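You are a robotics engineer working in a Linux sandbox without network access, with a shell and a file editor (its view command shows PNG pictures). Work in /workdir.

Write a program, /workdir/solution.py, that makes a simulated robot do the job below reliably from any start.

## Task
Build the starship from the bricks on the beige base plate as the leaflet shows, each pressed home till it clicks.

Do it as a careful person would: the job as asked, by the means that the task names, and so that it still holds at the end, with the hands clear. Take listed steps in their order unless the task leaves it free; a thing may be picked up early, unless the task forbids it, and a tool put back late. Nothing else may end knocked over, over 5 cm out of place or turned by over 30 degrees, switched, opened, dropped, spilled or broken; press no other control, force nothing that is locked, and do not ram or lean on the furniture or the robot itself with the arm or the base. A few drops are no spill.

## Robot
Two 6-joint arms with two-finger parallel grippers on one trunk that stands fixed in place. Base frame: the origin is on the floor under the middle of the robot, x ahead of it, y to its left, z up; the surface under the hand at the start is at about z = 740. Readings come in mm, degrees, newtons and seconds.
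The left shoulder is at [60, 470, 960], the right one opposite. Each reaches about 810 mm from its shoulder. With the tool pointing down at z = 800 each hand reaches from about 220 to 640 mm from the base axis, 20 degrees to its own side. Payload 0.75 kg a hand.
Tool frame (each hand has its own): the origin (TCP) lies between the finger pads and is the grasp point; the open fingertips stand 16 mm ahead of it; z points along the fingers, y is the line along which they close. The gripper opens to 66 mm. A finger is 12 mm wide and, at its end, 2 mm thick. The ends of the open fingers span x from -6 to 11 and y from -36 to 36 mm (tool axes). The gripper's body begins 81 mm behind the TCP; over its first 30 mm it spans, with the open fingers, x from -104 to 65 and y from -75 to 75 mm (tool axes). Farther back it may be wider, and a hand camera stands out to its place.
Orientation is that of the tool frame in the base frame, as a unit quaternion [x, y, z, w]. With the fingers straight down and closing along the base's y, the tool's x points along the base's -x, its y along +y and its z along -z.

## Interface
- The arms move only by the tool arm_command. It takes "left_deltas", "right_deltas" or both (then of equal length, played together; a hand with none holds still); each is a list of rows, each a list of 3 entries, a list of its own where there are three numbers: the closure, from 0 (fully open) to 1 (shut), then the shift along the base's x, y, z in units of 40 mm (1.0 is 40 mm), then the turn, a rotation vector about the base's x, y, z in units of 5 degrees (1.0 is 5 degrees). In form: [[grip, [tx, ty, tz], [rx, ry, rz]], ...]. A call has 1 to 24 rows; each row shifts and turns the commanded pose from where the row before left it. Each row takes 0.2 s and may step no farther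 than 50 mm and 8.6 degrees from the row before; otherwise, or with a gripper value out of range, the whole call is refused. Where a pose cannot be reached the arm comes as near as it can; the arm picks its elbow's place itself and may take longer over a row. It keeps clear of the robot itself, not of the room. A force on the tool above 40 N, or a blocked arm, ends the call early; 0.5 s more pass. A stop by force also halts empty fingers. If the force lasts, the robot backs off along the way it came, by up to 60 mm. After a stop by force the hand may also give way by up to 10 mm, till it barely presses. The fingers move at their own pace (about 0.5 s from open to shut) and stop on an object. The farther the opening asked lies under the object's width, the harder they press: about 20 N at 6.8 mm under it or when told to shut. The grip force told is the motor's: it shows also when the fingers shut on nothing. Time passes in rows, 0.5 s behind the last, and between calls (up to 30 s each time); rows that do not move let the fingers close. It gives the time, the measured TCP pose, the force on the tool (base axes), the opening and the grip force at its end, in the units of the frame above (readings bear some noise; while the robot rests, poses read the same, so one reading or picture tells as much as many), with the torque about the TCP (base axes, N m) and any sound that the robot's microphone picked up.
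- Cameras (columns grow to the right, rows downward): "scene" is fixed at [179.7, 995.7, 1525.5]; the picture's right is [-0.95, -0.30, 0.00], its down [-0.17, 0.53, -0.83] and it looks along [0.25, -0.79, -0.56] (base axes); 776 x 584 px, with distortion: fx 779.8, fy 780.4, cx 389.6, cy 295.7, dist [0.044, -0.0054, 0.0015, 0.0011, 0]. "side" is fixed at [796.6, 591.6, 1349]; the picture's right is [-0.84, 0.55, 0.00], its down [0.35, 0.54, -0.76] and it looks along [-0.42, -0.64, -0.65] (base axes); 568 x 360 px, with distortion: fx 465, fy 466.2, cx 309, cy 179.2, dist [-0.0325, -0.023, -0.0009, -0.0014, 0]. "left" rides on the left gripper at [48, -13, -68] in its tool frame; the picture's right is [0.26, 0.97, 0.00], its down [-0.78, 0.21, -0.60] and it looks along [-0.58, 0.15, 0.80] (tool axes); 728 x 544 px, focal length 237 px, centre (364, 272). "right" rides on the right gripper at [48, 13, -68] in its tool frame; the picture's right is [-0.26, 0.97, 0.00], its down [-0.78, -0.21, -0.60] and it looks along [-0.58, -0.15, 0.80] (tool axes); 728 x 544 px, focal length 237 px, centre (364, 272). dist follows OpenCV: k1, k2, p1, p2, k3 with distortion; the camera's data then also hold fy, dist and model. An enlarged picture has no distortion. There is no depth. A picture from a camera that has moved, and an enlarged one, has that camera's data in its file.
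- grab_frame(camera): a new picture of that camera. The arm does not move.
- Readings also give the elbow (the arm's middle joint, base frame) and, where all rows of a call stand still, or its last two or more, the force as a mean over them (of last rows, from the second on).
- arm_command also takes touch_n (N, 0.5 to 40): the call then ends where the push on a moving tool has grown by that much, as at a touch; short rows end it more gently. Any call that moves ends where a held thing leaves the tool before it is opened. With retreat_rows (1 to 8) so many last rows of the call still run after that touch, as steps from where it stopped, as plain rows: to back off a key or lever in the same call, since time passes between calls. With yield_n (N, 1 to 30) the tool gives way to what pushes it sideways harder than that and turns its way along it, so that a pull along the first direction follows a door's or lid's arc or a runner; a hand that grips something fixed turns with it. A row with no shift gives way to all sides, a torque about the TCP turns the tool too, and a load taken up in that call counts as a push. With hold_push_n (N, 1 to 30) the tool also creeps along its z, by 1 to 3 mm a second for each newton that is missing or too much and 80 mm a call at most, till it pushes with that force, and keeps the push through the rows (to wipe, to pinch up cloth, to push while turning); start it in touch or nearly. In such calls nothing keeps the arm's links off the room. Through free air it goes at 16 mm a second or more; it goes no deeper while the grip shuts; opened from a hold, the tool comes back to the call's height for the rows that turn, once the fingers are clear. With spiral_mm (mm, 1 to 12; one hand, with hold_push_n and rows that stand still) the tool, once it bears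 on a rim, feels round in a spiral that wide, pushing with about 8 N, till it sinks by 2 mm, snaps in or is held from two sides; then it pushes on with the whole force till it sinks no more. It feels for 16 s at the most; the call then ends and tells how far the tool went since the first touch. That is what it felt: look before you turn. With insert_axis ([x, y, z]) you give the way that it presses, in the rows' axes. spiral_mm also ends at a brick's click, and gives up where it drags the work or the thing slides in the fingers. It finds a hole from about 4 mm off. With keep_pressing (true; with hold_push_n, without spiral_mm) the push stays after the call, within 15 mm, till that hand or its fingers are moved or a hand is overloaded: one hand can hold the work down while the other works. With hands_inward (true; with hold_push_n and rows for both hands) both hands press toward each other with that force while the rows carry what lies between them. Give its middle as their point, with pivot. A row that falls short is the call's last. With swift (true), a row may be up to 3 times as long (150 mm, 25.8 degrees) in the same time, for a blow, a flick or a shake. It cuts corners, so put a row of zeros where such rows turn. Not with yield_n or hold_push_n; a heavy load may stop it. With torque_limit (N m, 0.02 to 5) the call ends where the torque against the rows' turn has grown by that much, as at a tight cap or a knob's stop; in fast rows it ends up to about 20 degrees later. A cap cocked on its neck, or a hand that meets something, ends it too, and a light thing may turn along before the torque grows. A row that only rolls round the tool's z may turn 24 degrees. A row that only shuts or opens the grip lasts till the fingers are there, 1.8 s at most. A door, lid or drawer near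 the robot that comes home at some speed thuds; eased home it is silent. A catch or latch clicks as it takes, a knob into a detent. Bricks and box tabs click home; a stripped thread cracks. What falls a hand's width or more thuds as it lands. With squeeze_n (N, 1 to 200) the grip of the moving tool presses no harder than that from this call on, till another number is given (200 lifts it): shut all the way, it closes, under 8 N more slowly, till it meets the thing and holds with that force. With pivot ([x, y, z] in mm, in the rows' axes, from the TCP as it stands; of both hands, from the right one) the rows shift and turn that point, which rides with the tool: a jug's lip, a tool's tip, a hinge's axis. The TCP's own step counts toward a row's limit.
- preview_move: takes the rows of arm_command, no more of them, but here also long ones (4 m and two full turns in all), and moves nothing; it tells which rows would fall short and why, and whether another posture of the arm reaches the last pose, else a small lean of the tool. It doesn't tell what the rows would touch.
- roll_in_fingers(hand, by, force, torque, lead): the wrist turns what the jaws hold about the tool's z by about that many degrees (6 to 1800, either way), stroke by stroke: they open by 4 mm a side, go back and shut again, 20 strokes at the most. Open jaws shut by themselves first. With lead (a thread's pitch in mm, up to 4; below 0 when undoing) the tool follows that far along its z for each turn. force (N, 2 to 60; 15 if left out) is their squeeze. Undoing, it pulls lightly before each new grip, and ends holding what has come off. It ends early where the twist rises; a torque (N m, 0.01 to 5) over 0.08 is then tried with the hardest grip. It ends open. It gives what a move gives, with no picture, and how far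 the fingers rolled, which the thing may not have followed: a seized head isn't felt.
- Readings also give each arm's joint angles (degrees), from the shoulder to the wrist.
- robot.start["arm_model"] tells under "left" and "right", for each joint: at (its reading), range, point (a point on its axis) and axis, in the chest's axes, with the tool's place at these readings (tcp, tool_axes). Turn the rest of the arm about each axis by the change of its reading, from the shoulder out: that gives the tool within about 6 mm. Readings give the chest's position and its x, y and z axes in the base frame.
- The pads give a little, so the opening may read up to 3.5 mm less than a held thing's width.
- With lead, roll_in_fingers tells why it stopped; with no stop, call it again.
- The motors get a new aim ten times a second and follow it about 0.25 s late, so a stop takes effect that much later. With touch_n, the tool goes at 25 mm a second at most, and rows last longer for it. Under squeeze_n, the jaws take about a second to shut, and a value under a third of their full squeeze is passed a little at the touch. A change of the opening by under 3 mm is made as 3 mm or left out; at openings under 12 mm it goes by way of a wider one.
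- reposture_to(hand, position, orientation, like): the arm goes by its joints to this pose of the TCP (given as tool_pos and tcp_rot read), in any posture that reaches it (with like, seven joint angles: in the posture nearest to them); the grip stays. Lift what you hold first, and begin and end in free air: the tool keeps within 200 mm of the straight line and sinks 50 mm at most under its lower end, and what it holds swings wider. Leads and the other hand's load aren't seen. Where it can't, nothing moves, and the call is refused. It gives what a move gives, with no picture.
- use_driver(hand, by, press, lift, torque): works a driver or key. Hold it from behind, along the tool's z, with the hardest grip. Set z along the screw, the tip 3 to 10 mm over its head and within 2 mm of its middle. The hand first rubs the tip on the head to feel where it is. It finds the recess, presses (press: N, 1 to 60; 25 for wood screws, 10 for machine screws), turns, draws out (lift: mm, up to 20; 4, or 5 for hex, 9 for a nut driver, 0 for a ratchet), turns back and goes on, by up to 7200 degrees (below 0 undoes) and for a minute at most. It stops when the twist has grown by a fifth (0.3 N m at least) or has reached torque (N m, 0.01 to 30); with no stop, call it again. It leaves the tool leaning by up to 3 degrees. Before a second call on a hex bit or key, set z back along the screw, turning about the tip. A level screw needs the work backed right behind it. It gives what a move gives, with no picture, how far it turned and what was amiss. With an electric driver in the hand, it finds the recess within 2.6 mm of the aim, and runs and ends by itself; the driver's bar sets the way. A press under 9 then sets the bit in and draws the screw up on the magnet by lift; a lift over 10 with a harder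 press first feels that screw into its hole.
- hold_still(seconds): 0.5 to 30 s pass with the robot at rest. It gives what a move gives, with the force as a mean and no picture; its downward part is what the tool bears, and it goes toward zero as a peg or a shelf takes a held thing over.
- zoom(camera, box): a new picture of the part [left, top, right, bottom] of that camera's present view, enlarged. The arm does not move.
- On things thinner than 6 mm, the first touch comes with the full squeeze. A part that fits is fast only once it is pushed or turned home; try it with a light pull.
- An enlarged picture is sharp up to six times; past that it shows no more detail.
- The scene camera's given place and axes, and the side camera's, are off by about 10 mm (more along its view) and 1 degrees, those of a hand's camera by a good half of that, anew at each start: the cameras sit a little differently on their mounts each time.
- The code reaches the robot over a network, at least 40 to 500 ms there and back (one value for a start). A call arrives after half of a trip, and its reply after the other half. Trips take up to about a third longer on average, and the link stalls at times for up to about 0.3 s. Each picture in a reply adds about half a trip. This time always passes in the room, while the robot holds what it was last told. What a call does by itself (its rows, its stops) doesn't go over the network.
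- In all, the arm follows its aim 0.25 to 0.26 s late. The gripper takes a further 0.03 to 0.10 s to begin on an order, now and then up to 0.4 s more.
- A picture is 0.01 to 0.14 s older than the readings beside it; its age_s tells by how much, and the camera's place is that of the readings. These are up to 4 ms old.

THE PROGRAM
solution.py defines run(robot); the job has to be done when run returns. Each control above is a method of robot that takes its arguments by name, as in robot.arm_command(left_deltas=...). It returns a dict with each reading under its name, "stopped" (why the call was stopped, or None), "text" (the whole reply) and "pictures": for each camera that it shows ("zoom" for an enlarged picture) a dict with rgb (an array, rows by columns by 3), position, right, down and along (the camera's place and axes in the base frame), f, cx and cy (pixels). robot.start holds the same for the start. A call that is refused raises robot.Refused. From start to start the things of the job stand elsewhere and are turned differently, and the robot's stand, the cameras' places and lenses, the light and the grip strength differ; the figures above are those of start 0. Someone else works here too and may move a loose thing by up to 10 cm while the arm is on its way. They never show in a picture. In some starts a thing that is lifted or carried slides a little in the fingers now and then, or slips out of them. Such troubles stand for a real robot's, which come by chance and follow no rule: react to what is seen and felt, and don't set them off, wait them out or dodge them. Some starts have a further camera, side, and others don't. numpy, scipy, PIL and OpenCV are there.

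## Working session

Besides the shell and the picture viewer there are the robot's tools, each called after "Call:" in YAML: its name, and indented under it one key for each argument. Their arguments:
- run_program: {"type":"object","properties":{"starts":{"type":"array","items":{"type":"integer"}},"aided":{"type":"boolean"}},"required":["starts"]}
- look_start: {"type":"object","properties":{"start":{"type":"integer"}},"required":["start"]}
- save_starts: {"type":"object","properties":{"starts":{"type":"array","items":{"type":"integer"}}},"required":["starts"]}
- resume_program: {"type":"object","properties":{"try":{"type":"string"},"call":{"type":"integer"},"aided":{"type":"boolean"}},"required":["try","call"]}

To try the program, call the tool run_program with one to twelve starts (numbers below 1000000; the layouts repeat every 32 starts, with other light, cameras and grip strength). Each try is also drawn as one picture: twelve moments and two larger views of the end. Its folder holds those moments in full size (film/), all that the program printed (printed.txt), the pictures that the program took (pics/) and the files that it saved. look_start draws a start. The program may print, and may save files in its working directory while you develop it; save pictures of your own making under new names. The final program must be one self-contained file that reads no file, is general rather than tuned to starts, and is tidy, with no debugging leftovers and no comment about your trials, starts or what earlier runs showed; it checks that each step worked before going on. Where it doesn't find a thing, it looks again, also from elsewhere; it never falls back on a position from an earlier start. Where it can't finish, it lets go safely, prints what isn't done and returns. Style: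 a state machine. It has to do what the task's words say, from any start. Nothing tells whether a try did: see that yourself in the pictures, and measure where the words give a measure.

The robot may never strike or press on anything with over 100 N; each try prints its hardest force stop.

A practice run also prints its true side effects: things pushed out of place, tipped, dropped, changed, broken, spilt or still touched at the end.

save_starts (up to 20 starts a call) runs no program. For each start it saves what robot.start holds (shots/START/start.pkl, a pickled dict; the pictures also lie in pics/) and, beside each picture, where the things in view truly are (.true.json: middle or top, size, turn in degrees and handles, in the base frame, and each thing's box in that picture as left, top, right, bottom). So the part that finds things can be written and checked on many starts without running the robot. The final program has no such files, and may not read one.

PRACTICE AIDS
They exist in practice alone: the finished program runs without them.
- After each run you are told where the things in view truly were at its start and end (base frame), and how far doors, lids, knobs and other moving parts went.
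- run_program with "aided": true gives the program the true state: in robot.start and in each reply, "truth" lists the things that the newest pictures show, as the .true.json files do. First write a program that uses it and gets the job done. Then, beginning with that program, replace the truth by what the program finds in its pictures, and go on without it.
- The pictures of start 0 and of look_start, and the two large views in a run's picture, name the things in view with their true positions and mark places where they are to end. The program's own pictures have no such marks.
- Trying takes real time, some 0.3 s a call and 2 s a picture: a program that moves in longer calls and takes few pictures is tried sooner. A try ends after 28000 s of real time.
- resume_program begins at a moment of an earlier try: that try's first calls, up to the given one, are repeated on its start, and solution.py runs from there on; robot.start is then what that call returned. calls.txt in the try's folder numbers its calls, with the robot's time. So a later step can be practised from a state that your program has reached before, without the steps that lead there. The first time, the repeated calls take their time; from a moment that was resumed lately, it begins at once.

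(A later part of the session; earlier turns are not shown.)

Call:
run_program:
  starts: [49,81,145,48,80,144,39,71,109,19,30,63]
  aided: true

```text
start 49: the program ran to its end; ended at 294 s after 166 calls; force stops 0; side effects: none; picture: runs/037_start49/film.png
truly, at the start (base frame, mm): beige base plate middle [509.0, -96.0, 751.0], turned -138.0 degrees; dark grey two-by-four brick middle [621.0, -47.0, 755.0], turned 81.0 degrees; dark grey two-by-four brick middle [330.0, -179.0, 746.0], turned -97.0 degrees; white two-by-three sloped brick middle [576.0, -227.0, 755.0], turned -85.0 degrees; white two-by-four brick middle [435.0, -202.0, 755.0], turned 179.0 degrees; white two-by-four brick middle [485.0, -256.0, 755.0], turned 110.0 degrees; red two-by-two sloped brick middle [500.0, 52.0, 755.0], turned -95.0 degrees; red two-by-two sloped brick middle [386.0, -90.0, 746.0], turned 171.0 degrees; grey two-by-six brick middle [480.0, -441.0, 752.0], turned 88.0 degrees; grey two-by-six brick middle [554.0, 46.0, 755.0], turned 85.0 degrees; black two-by-two brick middle [501.0, 100.0, 755.0], turned -93.0 degrees; white two-by-three brick middle [549.0, -421.0, 755.0], turned -70.0 degrees; white two-by-two sloped brick middle [599.0, 71.0, 755.0], turned -152.0 degrees; black round brick middle [627.0, -215.0, 755.0], turned 145.0 degrees; black round brick middle [555.0, 114.0, 755.0], turned 92.0 degrees; red two-by-four brick middle [639.0, 25.0, 755.0], turned 35.0 degrees
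truly, at the end (base frame, mm): beige base plate middle [509.0, -96.0, 751.0], turned -138.0 degrees; dark grey two-by-four brick middle [598.0, -154.0, 755.0], turned 28.0 degrees; dark grey two-by-four brick middle [330.0, -179.0, 746.0], turned -97.0 degrees; white two-by-three sloped brick middle [576.0, -227.0, 755.0], turned -85.0 degrees; white two-by-four brick middle [435.0, -202.0, 755.0], turned 179.0 degrees; white two-by-four brick middle [485.0, -256.0, 755.0], turned 110.0 degrees; red two-by-two sloped brick middle [500.0, 52.0, 755.0], turned -95.0 degrees; red two-by-two sloped brick middle [386.0, -90.0, 746.0], turned 171.0 degrees; grey two-by-six brick middle [480.0, -441.0, 752.0], turned 88.0 degrees; grey two-by-six brick middle [465.0, 2.0, 755.0], turned 44.0 degrees; black two-by-two brick middle [501.0, 100.0, 755.0], turned -93.0 degrees; white two-by-three brick middle [549.0, -421.0, 755.0], turned -70.0 degrees; white two-by-two sloped brick middle [599.0, 71.0, 755.0], turned -152.0 degrees; black round brick middle [627.0, -215.0, 755.0], turned 145.0 degrees; black round brick middle [555.0, 114.0, 755.0], turned 92.0 degrees; red two-by-four brick middle [548.0, 22.0, 755.0], turned 31.0 degrees
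built 0 t=294 real=484 grasp=3 missed=0 set_down=3 dropped=0 lost=0 search=0 regrip=0 land=0 hook=0 level=0 press=0 lift_off=0 tug=0 tamp=0 stop=0

start 81: the program ran to its end; ended at 392 s after 184 calls; force stops 0; side effects: none; picture: runs/037_start81/film.png
truly, at the start (base frame, mm): beige base plate middle [509.0, -96.0, 751.0], turned -138.0 degrees; dark grey two-by-four brick middle [621.0, -47.0, 755.0], turned 81.0 degrees; dark grey two-by-four brick middle [330.0, -179.0, 746.0], turned -97.0 degrees; white two-by-three sloped brick middle [576.0, -227.0, 755.0], turned -85.0 degrees; white two-by-four brick middle [435.0, -202.0, 755.0], turned 179.0 degrees; white two-by-four brick middle [485.0, -256.0, 755.0], turned 110.0 degrees; red two-by-two sloped brick middle [500.0, 52.0, 755.0], turned -95.0 degrees; red two-by-two sloped brick middle [386.0, -90.0, 746.0], turned 171.0 degrees; grey two-by-six brick middle [480.0, -441.0, 752.0], turned 88.0 degrees; grey two-by-six brick middle [554.0, 46.0, 755.0], turned 85.0 degrees; black two-by-two brick middle [501.0, 100.0, 755.0], turned -93.0 degrees; white two-by-three brick middle [549.0, -421.0, 755.0], turned -70.0 degrees; white two-by-two sloped brick middle [599.0, 71.0, 755.0], turned -152.0 degrees; black round brick middle [627.0, -215.0, 755.0], turned 145.0 degrees; black round brick middle [555.0, 114.0, 755.0], turned 92.0 degrees; red two-by-four brick middle [639.0, 25.0, 755.0], turned 35.0 degrees
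truly, at the end (base frame, mm): beige base plate middle [509.0, -96.0, 751.0], turned -138.0 degrees; dark grey two-by-four brick middle [596.0, -153.0, 755.0], turned 29.0 degrees; dark grey two-by-four brick middle [330.0, -179.0, 746.0], turned -97.0 degrees; white two-by-three sloped brick middle [576.0, -227.0, 755.0], turned -85.0 degrees; white two-by-four brick middle [435.0, -202.0, 755.0], turned 179.0 degrees; white two-by-four brick middle [485.0, -256.0, 755.0], turned 110.0 degrees; red two-by-two sloped brick middle [500.0, 52.0, 755.0], turned -95.0 degrees; red two-by-two sloped brick middle [386.0, -90.0, 746.0], turned 171.0 degrees; grey two-by-six brick middle [480.0, -441.0, 752.0], turned 88.0 degrees; grey two-by-six brick middle [466.0, 1.0, 755.0], turned 45.0 degrees; black two-by-two brick middle [501.0, 100.0, 755.0], turned -93.0 degrees; white two-by-three brick middle [549.0, -421.0, 755.0], turned -70.0 degrees; white two-by-two sloped brick middle [599.0, 71.0, 755.0], turned -152.0 degrees; black round brick middle [627.0, -215.0, 755.0], turned 145.0 degrees; black round brick middle [555.0, 114.0, 755.0], turned 92.0 degrees; red two-by-four brick middle [547.0, 25.0, 755.0], turned 46.0 degrees
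built 0 t=391 real=595 grasp=4 missed=0 set_down=3 dropped=1 lost=1 search=0 regrip=0 land=0 hook=0 level=0 press=0 lift_off=0 tug=0 tamp=0 stop=1

start 145: the program ran to its end; ended at 297 s after 162 calls; force stops 0; side effects: none; picture: runs/037_start145/film.png
truly, at the start (base frame, mm): beige base plate middle [509.0, -96.0, 751.0], turned -138.0 degrees; dark grey two-by-four brick middle [621.0, -47.0, 755.0], turned 81.0 degrees; dark grey two-by-four brick middle [330.0, -179.0, 746.0], turned -97.0 degrees; white two-by-three sloped brick middle [576.0, -227.0, 755.0], turned -85.0 degrees; white two-by-four brick middle [435.0, -202.0, 755.0], turned 179.0 degrees; white two-by-four brick middle [485.0, -256.0, 755.0], turned 110.0 degrees; red two-by-two sloped brick middle [500.0, 52.0, 755.0], turned -95.0 degrees; red two-by-two sloped brick middle [386.0, -90.0, 746.0], turned 171.0 degrees; grey two-by-six brick middle [480.0, -441.0, 752.0], turned 88.0 degrees; grey two-by-six brick middle [554.0, 46.0, 755.0], turned 85.0 degrees; black two-by-two brick middle [501.0, 100.0, 755.0], turned -93.0 degrees; white two-by-three brick middle [549.0, -421.0, 755.0], turned -70.0 degrees; white two-by-two sloped brick middle [599.0, 71.0, 755.0], turned -152.0 degrees; black round brick middle [627.0, -215.0, 755.0], turned 145.0 degrees; black round brick middle [555.0, 114.0, 755.0], turned 92.0 degrees; red two-by-four brick middle [639.0, 25.0, 755.0], turned 35.0 degrees
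truly, at the end (base frame, mm): beige base plate middle [509.0, -96.0, 751.0], turned -138.0 degrees; dark grey two-by-four brick middle [610.0, -154.0, 755.0], turned 28.0 degrees; dark grey two-by-four brick middle [330.0, -179.0, 746.0], turned -97.0 degrees; white two-by-three sloped brick middle [576.0, -227.0, 755.0], turned -85.0 degrees; white two-by-four brick middle [435.0, -202.0, 755.0], turned 179.0 degrees; white two-by-four brick middle [485.0, -256.0, 755.0], turned 110.0 degrees; red two-by-two sloped brick middle [500.0, 52.0, 755.0], turned -95.0 degrees; red two-by-two sloped brick middle [386.0, -90.0, 746.0], turned 171.0 degrees; grey two-by-six brick middle [480.0, -441.0, 752.0], turned 88.0 degrees; grey two-by-six brick middle [465.0, 3.0, 755.0], turned 45.0 degrees; black two-by-two brick middle [501.0, 100.0, 755.0], turned -93.0 degrees; white two-by-three brick middle [549.0, -421.0, 755.0], turned -70.0 degrees; white two-by-two sloped brick middle [651.0, 60.0, 755.0], turned -157.0 degrees; black round brick middle [627.0, -215.0, 755.0], turned 145.0 degrees; black round brick middle [555.0, 114.0, 755.0], turned 92.0 degrees; red two-by-four brick middle [552.0, 20.0, 755.0], turned 42.0 degrees
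built 0 t=297 real=514 grasp=3 missed=0 set_down=3 dropped=0 lost=0 search=0 regrip=0 land=0 hook=0 level=0 press=0 lift_off=0 tug=0 tamp=0 stop=0

start 48: the program ran to its end; ended at 464 s after 243 calls; force stops 0; side effects: none; picture: runs/037_start48/film.png
truly, at the start (base frame, mm): beige base plate middle [488.0, -48.0, 751.0], turned -90.0 degrees; dark grey two-by-four brick middle [434.0, -273.0, 755.0], turned -148.0 degrees; dark grey two-by-four brick middle [443.0, -322.0, 755.0], turned 71.0 degrees; white two-by-three sloped brick middle [377.0, -298.0, 755.0], turned -21.0 degrees; white two-by-four brick middle [566.0, -239.0, 755.0], turned 158.0 degrees; white two-by-four brick middle [482.0, -143.0, 755.0], turned -71.0 degrees; red two-by-two sloped brick middle [442.0, 129.0, 755.0], turned -163.0 degrees; red two-by-two sloped brick middle [582.0, -72.0, 755.0], turned -102.0 degrees; grey two-by-six brick middle [399.0, 85.0, 755.0], turned -34.0 degrees; grey two-by-six brick middle [508.0, 98.0, 755.0], turned 67.0 degrees; black two-by-two brick middle [427.0, 171.0, 755.0], turned -90.0 degrees; white two-by-three brick middle [600.0, -189.0, 755.0], turned -121.0 degrees; white two-by-two sloped brick middle [370.0, 240.0, 755.0], turned -169.0 degrees; black round brick middle [316.0, -127.0, 746.0], turned -72.0 degrees; black round brick middle [480.0, 188.0, 755.0], turned 95.0 degrees; red two-by-four brick middle [304.0, -47.0, 746.0], turned -89.0 degrees
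truly, at the end (base frame, mm): beige base plate middle [488.0, -48.0, 751.0], turned -90.0 degrees; dark grey two-by-four brick middle [434.0, -273.0, 755.0], turned -148.0 degrees; dark grey two-by-four brick middle [443.0, -322.0, 755.0], turned 71.0 degrees; white two-by-three sloped brick middle [377.0, -298.0, 755.0], turned -21.0 degrees; white two-by-four brick middle [566.0, -239.0, 755.0], turned 158.0 degrees; white two-by-four brick middle [482.0, -143.0, 755.0], turned -71.0 degrees; red two-by-two sloped brick middle [442.0, 129.0, 755.0], turned -163.0 degrees; red two-by-two sloped brick middle [582.0, -72.0, 755.0], turned -102.0 degrees; grey two-by-six brick middle [399.0, 85.0, 755.0], turned -34.0 degrees; grey two-by-six brick middle [569.0, 74.0, 755.0], turned 66.0 degrees; black two-by-two brick middle [395.0, 149.0, 755.0], turned -135.0 degrees; white two-by-three brick middle [600.0, -189.0, 755.0], turned -121.0 degrees; white two-by-two sloped brick middle [370.0, 240.0, 755.0], turned -169.0 degrees; black round brick middle [316.0, -127.0, 746.0], turned -72.0 degrees; black round brick middle [481.0, 188.0, 755.0], turned 95.0 degrees; red two-by-four brick middle [304.0, -47.0, 746.0], turned -89.0 degrees
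built 0 t=464 real=673 grasp=6 missed=2 set_down=4 dropped=0 lost=0 search=0 regrip=0 land=0 hook=0 level=0 press=0 lift_off=0 tug=0 tamp=0 stop=0

start 80: the program ran to its end; ended at 382 s after 189 calls; force stops 0; side effects: none; picture: runs/037_start80/film.png
truly, at the start (base frame, mm): beige base plate middle [488.0, -48.0, 751.0], turned -90.0 degrees; dark grey two-by-four brick middle [434.0, -273.0, 755.0], turned -148.0 degrees; dark grey two-by-four brick middle [443.0, -322.0, 755.0], turned 71.0 degrees; white two-by-three sloped brick middle [377.0, -298.0, 755.0], turned -21.0 degrees; white two-by-four brick middle [566.0, -239.0, 755.0], turned 158.0 degrees; white two-by-four brick middle [482.0, -143.0, 755.0], turned -71.0 degrees; red two-by-two sloped brick middle [442.0, 129.0, 755.0], turned -163.0 degrees; red two-by-two sloped brick middle [582.0, -72.0, 755.0], turned -102.0 degrees; grey two-by-six brick middle [399.0, 85.0, 755.0], turned -34.0 degrees; grey two-by-six brick middle [508.0, 98.0, 755.0], turned 67.0 degrees; black two-by-two brick middle [427.0, 171.0, 755.0], turned -90.0 degrees; white two-by-three brick middle [600.0, -189.0, 755.0], turned -121.0 degrees; white two-by-two sloped brick middle [370.0, 240.0, 755.0], turned -169.0 degrees; black round brick middle [316.0, -127.0, 746.0], turned -72.0 degrees; black round brick middle [480.0, 188.0, 755.0], turned 95.0 degrees; red two-by-four brick middle [304.0, -47.0, 746.0], turned -89.0 degrees
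truly, at the end (base frame, mm): beige base plate middle [488.0, -48.0, 751.0], turned -90.0 degrees; dark grey two-by-four brick middle [434.0, -273.0, 755.0], turned -148.0 degrees; dark grey two-by-four brick middle [443.0, -322.0, 755.0], turned 71.0 degrees; white two-by-three sloped brick middle [377.0, -298.0, 755.0], turned -21.0 degrees; white two-by-four brick middle [566.0, -239.0, 755.0], turned 158.0 degrees; white two-by-four brick middle [482.0, -143.0, 755.0], turned -71.0 degrees; red two-by-two sloped brick middle [442.0, 129.0, 755.0], turned -163.0 degrees; red two-by-two sloped brick middle [582.0, -72.0, 755.0], turned -102.0 degrees; grey two-by-six brick middle [399.0, 85.0, 755.0], turned -34.0 degrees; grey two-by-six brick middle [579.0, 152.0, 755.0], turned 68.0 degrees; black two-by-two brick middle [427.0, 171.0, 755.0], turned -90.0 degrees; white two-by-three brick middle [600.0, -189.0, 755.0], turned -121.0 degrees; white two-by-two sloped brick middle [370.0, 240.0, 755.0], turned -169.0 degrees; black round brick middle [316.0, -127.0, 746.0], turned -72.0 degrees; black round brick middle [480.0, 188.0, 755.0], turned 95.0 degrees; red two-by-four brick middle [304.0, -47.0, 746.0], turned -89.0 degrees
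built 0 t=381 real=570 grasp=4 missed=0 set_down=3 dropped=1 lost=1 search=0 regrip=0 land=0 hook=0 level=0 press=0 lift_off=0 tug=0 tamp=0 stop=1

start 144: the program ran to its end; ended at 395 s after 185 calls; force stops 0; side effects: none; picture: runs/037_start144/film.png
truly, at the start (base frame, mm): beige base plate middle [488.0, -48.0, 751.0], turned -90.0 degrees; dark grey two-by-four brick middle [434.0, -273.0, 755.0], turned -148.0 degrees; dark grey two-by-four brick middle [443.0, -322.0, 755.0], turned 71.0 degrees; white two-by-three sloped brick middle [377.0, -298.0, 755.0], turned -21.0 degrees; white two-by-four brick middle [566.0, -239.0, 755.0], turned 158.0 degrees; white two-by-four brick middle [482.0, -143.0, 755.0], turned -71.0 degrees; red two-by-two sloped brick middle [442.0, 129.0, 755.0], turned -163.0 degrees; red two-by-two sloped brick middle [582.0, -72.0, 755.0], turned -102.0 degrees; grey two-by-six brick middle [399.0, 85.0, 755.0], turned -34.0 degrees; grey two-by-six brick middle [508.0, 98.0, 755.0], turned 67.0 degrees; black two-by-two brick middle [427.0, 171.0, 755.0], turned -90.0 degrees; white two-by-three brick middle [600.0, -189.0, 755.0], turned -121.0 degrees; white two-by-two sloped brick middle [370.0, 240.0, 755.0], turned -169.0 degrees; black round brick middle [316.0, -127.0, 746.0], turned -72.0 degrees; black round brick middle [480.0, 188.0, 755.0], turned 95.0 degrees; red two-by-four brick middle [304.0, -47.0, 746.0], turned -89.0 degrees
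truly, at the end (base frame, mm): beige base plate middle [488.0, -48.0, 751.0], turned -90.0 degrees; dark grey two-by-four brick middle [434.0, -273.0, 755.0], turned -148.0 degrees; dark grey two-by-four brick middle [443.0, -322.0, 755.0], turned 71.0 degrees; white two-by-three sloped brick middle [377.0, -298.0, 755.0], turned -21.0 degrees; white two-by-four brick middle [566.0, -239.0, 755.0], turned 158.0 degrees; white two-by-four brick middle [482.0, -143.0, 755.0], turned -71.0 degrees; red two-by-two sloped brick middle [442.0, 129.0, 755.0], turned -163.0 degrees; red two-by-two sloped brick middle [582.0, -72.0, 755.0], turned -102.0 degrees; grey two-by-six brick middle [399.0, 85.0, 755.0], turned -34.0 degrees; grey two-by-six brick middle [508.0, 98.0, 755.0], turned 67.0 degrees; black two-by-two brick middle [427.0, 171.0, 755.0], turned -90.0 degrees; white two-by-three brick middle [600.0, -189.0, 755.0], turned -121.0 degrees; white two-by-two sloped brick middle [370.0, 240.0, 755.0], turned -169.0 degrees; black round brick middle [316.0, -127.0, 746.0], turned -72.0 degrees; black round brick middle [480.0, 188.0, 755.0], turned 95.0 degrees; red two-by-four brick middle [304.0, -47.0, 746.0], turned -89.0 degrees
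built 0 t=395 real=585 grasp=4 missed=0 set_down=3 dropped=1 lost=1 search=0 regrip=0 land=0 hook=0 level=0 press=0 lift_off=0 tug=0 tamp=0 stop=1

start 39: the program ran to its end; ended at 468 s after 244 calls; force stops 0; side effects: none; picture: runs/037_start39/film.png
truly, at the start (base frame, mm): beige base plate middle [462.0, -41.0, 751.0], turned -88.0 degrees; dark grey two-by-four brick middle [293.0, 98.0, 746.0], turned -68.0 degrees; dark grey two-by-four brick middle [482.0, 48.0, 755.0], turned -172.0 degrees; white two-by-three sloped brick middle [523.0, -229.0, 755.0], turned -148.0 degrees; white two-by-four brick middle [586.0, -395.0, 746.0], turned 37.0 degrees; white two-by-four brick middle [350.0, -77.0, 755.0], turned -169.0 degrees; red two-by-two sloped brick middle [449.0, 121.0, 755.0], turned 10.0 degrees; red two-by-two sloped brick middle [377.0, -21.0, 755.0], turned -19.0 degrees; grey two-by-six brick middle [516.0, -426.0, 746.0], turned -175.0 degrees; grey two-by-six brick middle [483.0, 120.0, 755.0], turned 87.0 degrees; black two-by-two brick middle [415.0, 162.0, 755.0], turned -124.0 degrees; white two-by-three brick middle [346.0, -133.0, 755.0], turned 18.0 degrees; white two-by-two sloped brick middle [488.0, 356.0, 746.0], turned 112.0 degrees; black round brick middle [460.0, -281.0, 755.0], turned 156.0 degrees; black round brick middle [480.0, 188.0, 755.0], turned 95.0 degrees; red two-by-four brick middle [422.0, 352.0, 746.0], turned 6.0 degrees
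truly, at the end (base frame, mm): beige base plate middle [462.0, -41.0, 751.0], turned -88.0 degrees; dark grey two-by-four brick middle [293.0, 98.0, 746.0], turned -68.0 degrees; dark grey two-by-four brick middle [482.0, 48.0, 755.0], turned -172.0 degrees; white two-by-three sloped brick middle [523.0, -229.0, 755.0], turned -148.0 degrees; white two-by-four brick middle [586.0, -395.0, 746.0], turned 37.0 degrees; white two-by-four brick middle [350.0, -77.0, 755.0], turned -169.0 degrees; red two-by-two sloped brick middle [449.0, 121.0, 755.0], turned 9.0 degrees; red two-by-two sloped brick middle [377.0, -21.0, 755.0], turned -19.0 degrees; grey two-by-six brick middle [516.0, -426.0, 746.0], turned -175.0 degrees; grey two-by-six brick middle [483.0, 120.0, 755.0], turned 87.0 degrees; black two-by-two brick middle [415.0, 162.0, 755.0], turned -124.0 degrees; white two-by-three brick middle [346.0, -133.0, 755.0], turned 18.0 degrees; white two-by-two sloped brick middle [488.0, 356.0, 746.0], turned 112.0 degrees; black round brick middle [460.0, -281.0, 755.0], turned 156.0 degrees; black round brick middle [481.0, 188.0, 755.0], turned 95.0 degrees; red two-by-four brick middle [422.0, 352.0, 746.0], turned 6.0 degrees
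built 0 t=467 real=673 grasp=8 missed=3 set_down=4 dropped=1 lost=1 search=0 regrip=0 land=0 hook=0 level=0 press=0 lift_off=0 tug=0 tamp=0 stop=1

start 71: the program ran to its end; ended at 495 s after 256 calls; force stops 0; side effects: none; picture: runs/037_start71/film.png
truly, at the start (base frame, mm): beige base plate middle [462.0, -41.0, 751.0], turned -88.0 degrees; dark grey two-by-four brick middle [293.0, 98.0, 746.0], turned -68.0 degrees; dark grey two-by-four brick middle [482.0, 48.0, 755.0], turned -172.0 degrees; white two-by-three sloped brick middle [523.0, -229.0, 755.0], turned -148.0 degrees; white two-by-four brick middle [586.0, -395.0, 746.0], turned 37.0 degrees; white two-by-four brick middle [350.0, -77.0, 755.0], turned -169.0 degrees; red two-by-two sloped brick middle [449.0, 121.0, 755.0], turned 10.0 degrees; red two-by-two sloped brick middle [377.0, -21.0, 755.0], turned -19.0 degrees; grey two-by-six brick middle [516.0, -426.0, 746.0], turned -175.0 degrees; grey two-by-six brick middle [483.0, 120.0, 755.0], turned 87.0 degrees; black two-by-two brick middle [415.0, 162.0, 755.0], turned -124.0 degrees; white two-by-three brick middle [346.0, -133.0, 755.0], turned 18.0 degrees; white two-by-two sloped brick middle [488.0, 356.0, 746.0], turned 112.0 degrees; black round brick middle [460.0, -281.0, 755.0], turned 156.0 degrees; black round brick middle [480.0, 188.0, 755.0], turned 95.0 degrees; red two-by-four brick middle [422.0, 352.0, 746.0], turned 6.0 degrees
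truly, at the end (base frame, mm): beige base plate middle [462.0, -41.0, 751.0], turned -88.0 degrees; dark grey two-by-four brick middle [293.0, 98.0, 746.0], turned -68.0 degrees; dark grey two-by-four brick middle [427.0, 68.0, 755.0], turned -164.0 degrees; white two-by-three sloped brick middle [523.0, -229.0, 755.0], turned -148.0 degrees; white two-by-four brick middle [586.0, -395.0, 746.0], turned 37.0 degrees; white two-by-four brick middle [350.0, -77.0, 755.0], turned -169.0 degrees; red two-by-two sloped brick middle [449.0, 121.0, 755.0], turned 9.0 degrees; red two-by-two sloped brick middle [377.0, -21.0, 755.0], turned -19.0 degrees; grey two-by-six brick middle [516.0, -426.0, 746.0], turned -175.0 degrees; grey two-by-six brick middle [483.0, 120.0, 755.0], turned 87.0 degrees; black two-by-two brick middle [415.0, 162.0, 755.0], turned -124.0 degrees; white two-by-three brick middle [346.0, -133.0, 755.0], turned 18.0 degrees; white two-by-two sloped brick middle [488.0, 356.0, 746.0], turned 112.0 degrees; black round brick middle [460.0, -281.0, 755.0], turned 156.0 degrees; black round brick middle [480.0, 188.0, 755.0], turned 95.0 degrees; red two-by-four brick middle [422.0, 352.0, 746.0], turned 6.0 degrees
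built 0 t=494 real=746 grasp=7 missed=3 set_down=4 dropped=0 lost=1 search=0 regrip=0 land=0 hook=0 level=0 press=0 lift_off=0 tug=0 tamp=0 stop=0

start 109: the program ran to its end; ended at 365 s after 167 calls; force stops 0; side effects: none; picture: runs/037_start109/film.png
truly, at the start (base frame, mm): beige base plate middle [467.0, -60.0, 751.0], turned -102.0 degrees; dark grey two-by-four brick middle [340.0, -38.0, 755.0], turned -11.0 degrees; dark grey two-by-four brick middle [636.0, 66.0, 746.0], turned 90.0 degrees; white two-by-three sloped brick middle [287.0, -265.0, 746.0], turned -47.0 degrees; white two-by-four brick middle [530.0, -251.0, 755.0], turned 87.0 degrees; white two-by-four brick middle [585.0, -178.0, 755.0], turned 82.0 degrees; red two-by-two sloped brick middle [429.0, 124.0, 755.0], turned -92.0 degrees; red two-by-two sloped brick middle [281.0, -215.0, 746.0], turned -19.0 degrees; grey two-by-six brick middle [303.0, -119.0, 746.0], turned -84.0 degrees; grey two-by-six brick middle [483.0, 120.0, 755.0], turned 87.0 degrees; black two-by-two brick middle [427.0, 172.0, 755.0], turned -90.0 degrees; white two-by-three brick middle [533.0, -307.0, 755.0], turned -31.0 degrees; white two-by-two sloped brick middle [517.0, 160.0, 755.0], turned -99.0 degrees; black round brick middle [324.0, -386.0, 746.0], turned -85.0 degrees; black round brick middle [480.0, 188.0, 755.0], turned 95.0 degrees; red two-by-four brick middle [554.0, 40.0, 755.0], turned -175.0 degrees
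truly, at the end (base frame, mm): beige base plate middle [467.0, -60.0, 751.0], turned -102.0 degrees; dark grey two-by-four brick middle [340.0, -38.0, 755.0], turned -11.0 degrees; dark grey two-by-four brick middle [454.0, 48.0, 757.0], turned 158.0 degrees; white two-by-three sloped brick middle [287.0, -265.0, 746.0], turned -47.0 degrees; white two-by-four brick middle [530.0, -251.0, 755.0], turned 87.0 degrees; white two-by-four brick middle [585.0, -178.0, 755.0], turned 82.0 degrees; red two-by-two sloped brick middle [429.0, 124.0, 755.0], turned -92.0 degrees; red two-by-two sloped brick middle [281.0, -215.0, 746.0], turned -19.0 degrees; grey two-by-six brick middle [395.0, -158.0, 757.0], turned 44.0 degrees; grey two-by-six brick middle [483.0, 120.0, 755.0], turned 87.0 degrees; black two-by-two brick middle [427.0, 172.0, 755.0], turned -90.0 degrees; white two-by-three brick middle [533.0, -307.0, 755.0], turned -31.0 degrees; white two-by-two sloped brick middle [517.0, 160.0, 755.0], turned -99.0 degrees; black round brick middle [324.0, -386.0, 746.0], turned -85.0 degrees; black round brick middle [480.0, 188.0, 755.0], turned 95.0 degrees; red two-by-four brick middle [554.0, 40.0, 755.0], turned -175.0 degrees
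built 0 t=364 real=558 grasp=3 missed=0 set_down=3 dropped=0 lost=0 search=0 regrip=0 land=0 hook=0 level=0 press=0 lift_off=0 tug=0 tamp=0 stop=0

start 19: the program ran to its end; ended at 226 s after 102 calls; force stops 0; side effects: none; picture: runs/037_start19/film.png
truly, at the start (base frame, mm): beige base plate middle [454.0, -1.0, 751.0], turned 74.0 degrees; dark grey two-by-four brick middle [523.0, -166.0, 755.0], turned 120.0 degrees; dark grey two-by-four brick middle [568.0, -47.0, 755.0], turned -95.0 degrees; white two-by-three sloped brick middle [475.0, -166.0, 755.0], turned 97.0 degrees; white two-by-four brick middle [379.0, -306.0, 755.0], turned -55.0 degrees; white two-by-four brick middle [444.0, -402.0, 746.0], turned -108.0 degrees; red two-by-two sloped brick middle [451.0, 97.0, 755.0], turned 16.0 degrees; red two-by-two sloped brick middle [291.0, -213.0, 746.0], turned -23.0 degrees; grey two-by-six brick middle [298.0, -359.0, 746.0], turned -132.0 degrees; grey two-by-six brick middle [483.0, 120.0, 755.0], turned 87.0 degrees; black two-by-two brick middle [444.0, 142.0, 755.0], turned 74.0 degrees; white two-by-three brick middle [535.0, -259.0, 755.0], turned -21.0 degrees; white two-by-two sloped brick middle [293.0, 129.0, 746.0], turned 26.0 degrees; black round brick middle [317.0, -174.0, 746.0], turned -170.0 degrees; black round brick middle [465.0, 179.0, 755.0], turned 138.0 degrees; red two-by-four brick middle [565.0, 292.0, 751.0], turned 121.0 degrees
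truly, at the end (base frame, mm): beige base plate middle [454.0, -1.0, 751.0], turned 74.0 degrees; dark grey two-by-four brick middle [523.0, -166.0, 755.0], turned 120.0 degrees; dark grey two-by-four brick middle [568.0, -47.0, 755.0], turned -95.0 degrees; white two-by-three sloped brick middle [475.0, -166.0, 755.0], turned 97.0 degrees; white two-by-four brick middle [379.0, -306.0, 755.0], turned -55.0 degrees; white two-by-four brick middle [444.0, -402.0, 746.0], turned -108.0 degrees; red two-by-two sloped brick middle [451.0, 97.0, 755.0], turned 16.0 degrees; red two-by-two sloped brick middle [291.0, -213.0, 746.0], turned -23.0 degrees; grey two-by-six brick middle [298.0, -359.0, 746.0], turned -132.0 degrees; grey two-by-six brick middle [483.0, 120.0, 755.0], turned 87.0 degrees; black two-by-two brick middle [444.0, 142.0, 755.0], turned 74.0 degrees; white two-by-three brick middle [535.0, -259.0, 755.0], turned -21.0 degrees; white two-by-two sloped brick middle [293.0, 129.0, 746.0], turned 26.0 degrees; black round brick middle [317.0, -174.0, 746.0], turned -170.0 degrees; black round brick middle [465.0, 179.0, 755.0], turned 138.0 degrees; red two-by-four brick middle [565.0, 292.0, 751.0], turned 121.0 degrees
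built 0 t=226 real=395 grasp=0 missed=0 set_down=0 dropped=0 lost=0 search=0 regrip=0 land=0 hook=0 level=0 press=0 lift_off=0 tug=0 tamp=0 stop=0

start 30: the program ran to its end; ended at 245 s after 110 calls; force stops 0; side effects: none; picture: runs/037_start30/film.png
truly, at the start (base frame, mm): beige base plate middle [462.0, 9.0, 751.0], turned -88.0 degrees; dark grey two-by-four brick middle [581.0, 123.0, 755.0], turned -166.0 degrees; dark grey two-by-four brick middle [581.0, -247.0, 755.0], turned -156.0 degrees; white two-by-three sloped brick middle [366.0, -41.0, 755.0], turned 70.0 degrees; white two-by-four brick middle [290.0, 41.0, 746.0], turned 48.0 degrees; white two-by-four brick middle [296.0, -186.0, 746.0], turned 6.0 degrees; red two-by-two sloped brick middle [429.0, 174.0, 755.0], turned -92.0 degrees; red two-by-two sloped brick middle [400.0, -303.0, 755.0], turned 20.0 degrees; grey two-by-six brick middle [432.0, -395.0, 746.0], turned 85.0 degrees; grey two-by-six brick middle [490.0, 180.0, 755.0], turned -137.0 degrees; black two-by-two brick middle [427.0, 221.0, 755.0], turned -90.0 degrees; white two-by-three brick middle [290.0, -42.0, 746.0], turned 39.0 degrees; white two-by-two sloped brick middle [366.0, 106.0, 755.0], turned 112.0 degrees; black round brick middle [531.0, -343.0, 746.0], turned -176.0 degrees; black round brick middle [488.0, 227.0, 755.0], turned 20.0 degrees; red two-by-four brick middle [386.0, 399.0, 746.0], turned 158.0 degrees
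truly, at the end (base frame, mm): beige base plate middle [462.0, 9.0, 751.0], turned -88.0 degrees; dark grey two-by-four brick middle [581.0, 123.0, 755.0], turned -166.0 degrees; dark grey two-by-four brick middle [581.0, -247.0, 755.0], turned -156.0 degrees; white two-by-three sloped brick middle [366.0, -41.0, 755.0], turned 70.0 degrees; white two-by-four brick middle [290.0, 41.0, 746.0], turned 48.0 degrees; white two-by-four brick middle [296.0, -186.0, 746.0], turned 6.0 degrees; red two-by-two sloped brick middle [429.0, 174.0, 755.0], turned -92.0 degrees; red two-by-two sloped brick middle [400.0, -303.0, 755.0], turned 20.0 degrees; grey two-by-six brick middle [432.0, -395.0, 746.0], turned 85.0 degrees; grey two-by-six brick middle [490.0, 180.0, 755.0], turned -137.0 degrees; black two-by-two brick middle [427.0, 221.0, 755.0], turned -90.0 degrees; white two-by-three brick middle [290.0, -42.0, 746.0], turned 39.0 degrees; white two-by-two sloped brick middle [366.0, 106.0, 755.0], turned 112.0 degrees; black round brick middle [531.0, -343.0, 746.0], turned -176.0 degrees; black round brick middle [488.0, 227.0, 755.0], turned 20.0 degrees; red two-by-four brick middle [386.0, 399.0, 746.0], turned 158.0 degrees
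built 0 t=244 real=410 grasp=0 missed=0 set_down=0 dropped=0 lost=0 search=0 regrip=0 land=0 hook=0 level=0 press=0 lift_off=0 tug=0 tamp=0 stop=0

start 63: the program ran to its end; ended at 340 s after 153 calls; force stops 0; side effects: none; picture: runs/037_start63/film.png
truly, at the start (base frame, mm): beige base plate middle [473.0, -103.0, 751.0], turned 7.0 degrees; dark grey two-by-four brick middle [387.0, -275.0, 755.0], turned -177.0 degrees; dark grey two-by-four brick middle [524.0, -426.0, 755.0], turned 111.0 degrees; white two-by-three sloped brick middle [438.0, -363.0, 755.0], turned 157.0 degrees; white two-by-four brick middle [529.0, -280.0, 755.0], turned -16.0 degrees; white two-by-four brick middle [305.0, -470.0, 746.0], turned 61.0 degrees; red two-by-two sloped brick middle [429.0, 24.0, 755.0], turned -92.0 degrees; red two-by-two sloped brick middle [595.0, -311.0, 755.0], turned -170.0 degrees; grey two-by-six brick middle [299.0, -375.0, 746.0], turned 114.0 degrees; grey two-by-six brick middle [498.0, -3.0, 755.0], turned -44.0 degrees; black two-by-two brick middle [427.0, 71.0, 755.0], turned -90.0 degrees; white two-by-three brick middle [362.0, -178.0, 755.0], turned -9.0 degrees; white two-by-two sloped brick middle [329.0, 74.0, 749.0], turned 90.0 degrees; black round brick middle [470.0, -261.0, 755.0], turned 124.0 degrees; black round brick middle [469.0, 77.0, 755.0], turned 132.0 degrees; red two-by-four brick middle [578.0, -23.0, 755.0], turned 7.0 degrees
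truly, at the end (base frame, mm): beige base plate middle [473.0, -103.0, 751.0], turned 7.0 degrees; dark grey two-by-four brick middle [387.0, -275.0, 755.0], turned -177.0 degrees; dark grey two-by-four brick middle [524.0, -426.0, 755.0], turned 111.0 degrees; white two-by-three sloped brick middle [438.0, -363.0, 755.0], turned 157.0 degrees; white two-by-four brick middle [529.0, -280.0, 755.0], turned -16.0 degrees; white two-by-four brick middle [305.0, -470.0, 746.0], turned 61.0 degrees; red two-by-two sloped brick middle [429.0, 24.0, 755.0], turned -92.0 degrees; red two-by-two sloped brick middle [595.0, -311.0, 755.0], turned -170.0 degrees; grey two-by-six brick middle [299.0, -375.0, 746.0], turned 114.0 degrees; grey two-by-six brick middle [498.0, -3.0, 755.0], turned -44.0 degrees; black two-by-two brick middle [427.0, 71.0, 755.0], turned -90.0 degrees; white two-by-three brick middle [362.0, -178.0, 755.0], turned -9.0 degrees; white two-by-two sloped brick middle [329.0, 74.0, 749.0], turned 90.0 degrees; black round brick middle [470.0, -261.0, 755.0], turned 124.0 degrees; black round brick middle [469.0, 77.0, 755.0], turned 132.0 degrees; red two-by-four brick middle [578.0, -23.0, 755.0], turned 7.0 degrees
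built 0 t=339 real=519 grasp=0 missed=0 set_down=0 dropped=0 lost=0 search=1 regrip=0 land=0 hook=0 level=0 press=0 lift_off=0 tug=0 tamp=0 stop=0
```

```bash
cd /workdir; cp -r src /tmp/src_037; ls runs | grep 037; for s in 48 80 144; do echo "== $s"; python3 dev/summ.py 037_start$s; grep HARD runs/037_start$s/log.txt; done
```

```text
037_start109
037_start144
037_start145
037_start19
037_start30
037_start39
037_start48
037_start49
037_start63
037_start71
037_start80
037_start81
== 48
== 037_start48 grip ['32.1']
 123 t 248 LAY_OUT  cost 2.2 missing [] HARD
 127 t 262 white 2x3S      No r c40.3 t38  tw12  SET_DOWN HARD
 147 t 297 red 2x2S        No l c29.9 t34  tw45  MISSED HARD
 161 t 328 blue 2x2S       No l c8.3  t10   SET_DOWN HARD
 178 t 355 red 2x2S        No l c128.3! t39  tw14  MISSED HARD
 195 t 379 black 2x2       No l c7.0  t0    SET_DOWN HARD
 221 t 428 red 2x2S        No l c208.8! t49  tw14  SET_DOWN HARD
 241 t 456 FINISH 
[123] HARD 19 [('red 2x2 slope', [618.0, 132.0, 745.0], 30, False), ('white 2x3 slope', [608.0, -33.0, 752.0], 42, False)]
[143] HARD 19 [('red 2x2 slope', [618.0, 132.0, 745.0], 30, False)]
[159] HARD 19 [('red 2x2 slope', [645.0, 125.0, 742.0], 134, True)]
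[176] HARD 19 [('red 2x2 slope', [645.0, 125.0, 742.0], 129, True)]
[193] HARD 19 [('red 2x2 slope', [653.0, 113.0, 743.0], 208, True)]
[215] HARD 19 [('red 2x2 slope', [653.0, 113.0, 743.0], 208, True)]
[241] HARD 19 []
== 80
== 037_start80 grip ['31.4']
 106 t 227 LAY_OUT  cost 2.2 missing [] HARD
 108 t 234 white 2x3S      No r c42.1 t38  tw12  SET_DOWN HARD
 132 t 277 red 2x2S        No l c29.9 t34  tw45 ! DROPPED
 144 t 298 LOST  HARD
 152 t 315 blue 2x2S       No l c8.3  t10   SET_DOWN HARD
 170 t 347 red 2x2S        No l c83.2! t35   SET_DOWN HARD
 187 t 373 FINISH 
[106] HARD 19 [('red 2x2 slope', [619.0, 131.0, 745.0], 30, False), ('white 2x3 slope', [609.0, -35.0, 752.0], 40, False)]
[128] HARD 19 [('red 2x2 slope', [619.0, 131.0, 745.0], 30, False)]
[150] HARD 19 [('red 2x2 slope', [643.0, 146.0, 740.0], 91, True)]
[168] HARD 19 [('red 2x2 slope', [643.0, 146.0, 740.0], 91, True)]
[187] HARD 19 []
== 144
== 037_start144 grip ['25.1']
 105 t 232 LAY_OUT  cost 2.2 missing [] HARD
 107 t 240 white 2x3S      No r c42.6 t38  tw12  SET_DOWN HARD
 131 t 285 red 2x2S        No l c29.9 t35  tw45 ! DROPPED
 143 t 310 LOST  HARD
 151 t 326 blue 2x2S       No l c8.3  t10   SET_DOWN HARD
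 168 t 359 red 2x2S        No l c27.5 t39  tw15  SET_DOWN HARD
 183 t 386 FINISH 
[105] HARD 19 [('red 2x2 slope', [620.0, 131.0, 745.0], 30, False), ('white 2x3 slope', [609.0, -34.0, 752.0], 42, False)]
[127] HARD 19 [('red 2x2 slope', [620.0, 131.0, 745.0], 30, False)]
[149] HARD 19 [('red 2x2 slope', [637.0, 119.0, 741.0], 61, True)]
[166] HARD 19 [('red 2x2 slope', [637.0, 119.0, 741.0], 61, True)]
[183] HARD 19 []
```

```bash
cd /workdir; cat dev/exp37.py; wc -l src/*.py; cat build.sh
```

```text
# ---- experiment: only the hard bricks are taken, and put down again ----
@wrap_(Builder, 'choose')
def _(inner, self):
    sc = self.scene; TAG[0] = 'choose'; PROGRESS[1] = self.arm.reply['time']
    self.tries['choose'] += 1; self.tries['lost'] = 0
    plans = [self.planner.picking(b, None) for b in sc.bricks if b.moves < 3]
    plans = [p for p in plans if 27 < p.cost < np.inf]
    log('HARD', len(sc.bricks), [(bname(p.brick), p.brick.pose[:3, 3].round().tolist(), round(float(p.cost)), bool(p.cramped)) for p in plans])
    if not plans or self.tries['choose'] > 9: return self.finish
    self.plan = max(plans, key=lambda p: p.cost)
    if self.plan.cramped and self.again("clear", 3):
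        plans = [self.planner.picking(brick, None) for brick in self.planner.in_the_way(self.plan.brick, self.plan.part)]
        self.plan = min([plan for plan in plans if plan.cost < np.inf and not plan.cramped], key=lambda plan: plan.cost, default=self.plan)
    self.tries["inspect"] = 0
    return self.inspect
    91 src/a_base.py
   156 src/b_shapes.py
   259 src/c_picture.py
   391 src/d_arm.py
   233 src/e_finding.py
   390 src/f_chart.py
   354 src/g_plan.py
   646 src/h_build.py
  2520 total
#!/bin/bash
# usage: build.sh [dev files appended after src]
cd /workdir; cat src/*.py "$@" > solution.py; python3 -m py_compile solution.py && wc -l solution.py
```

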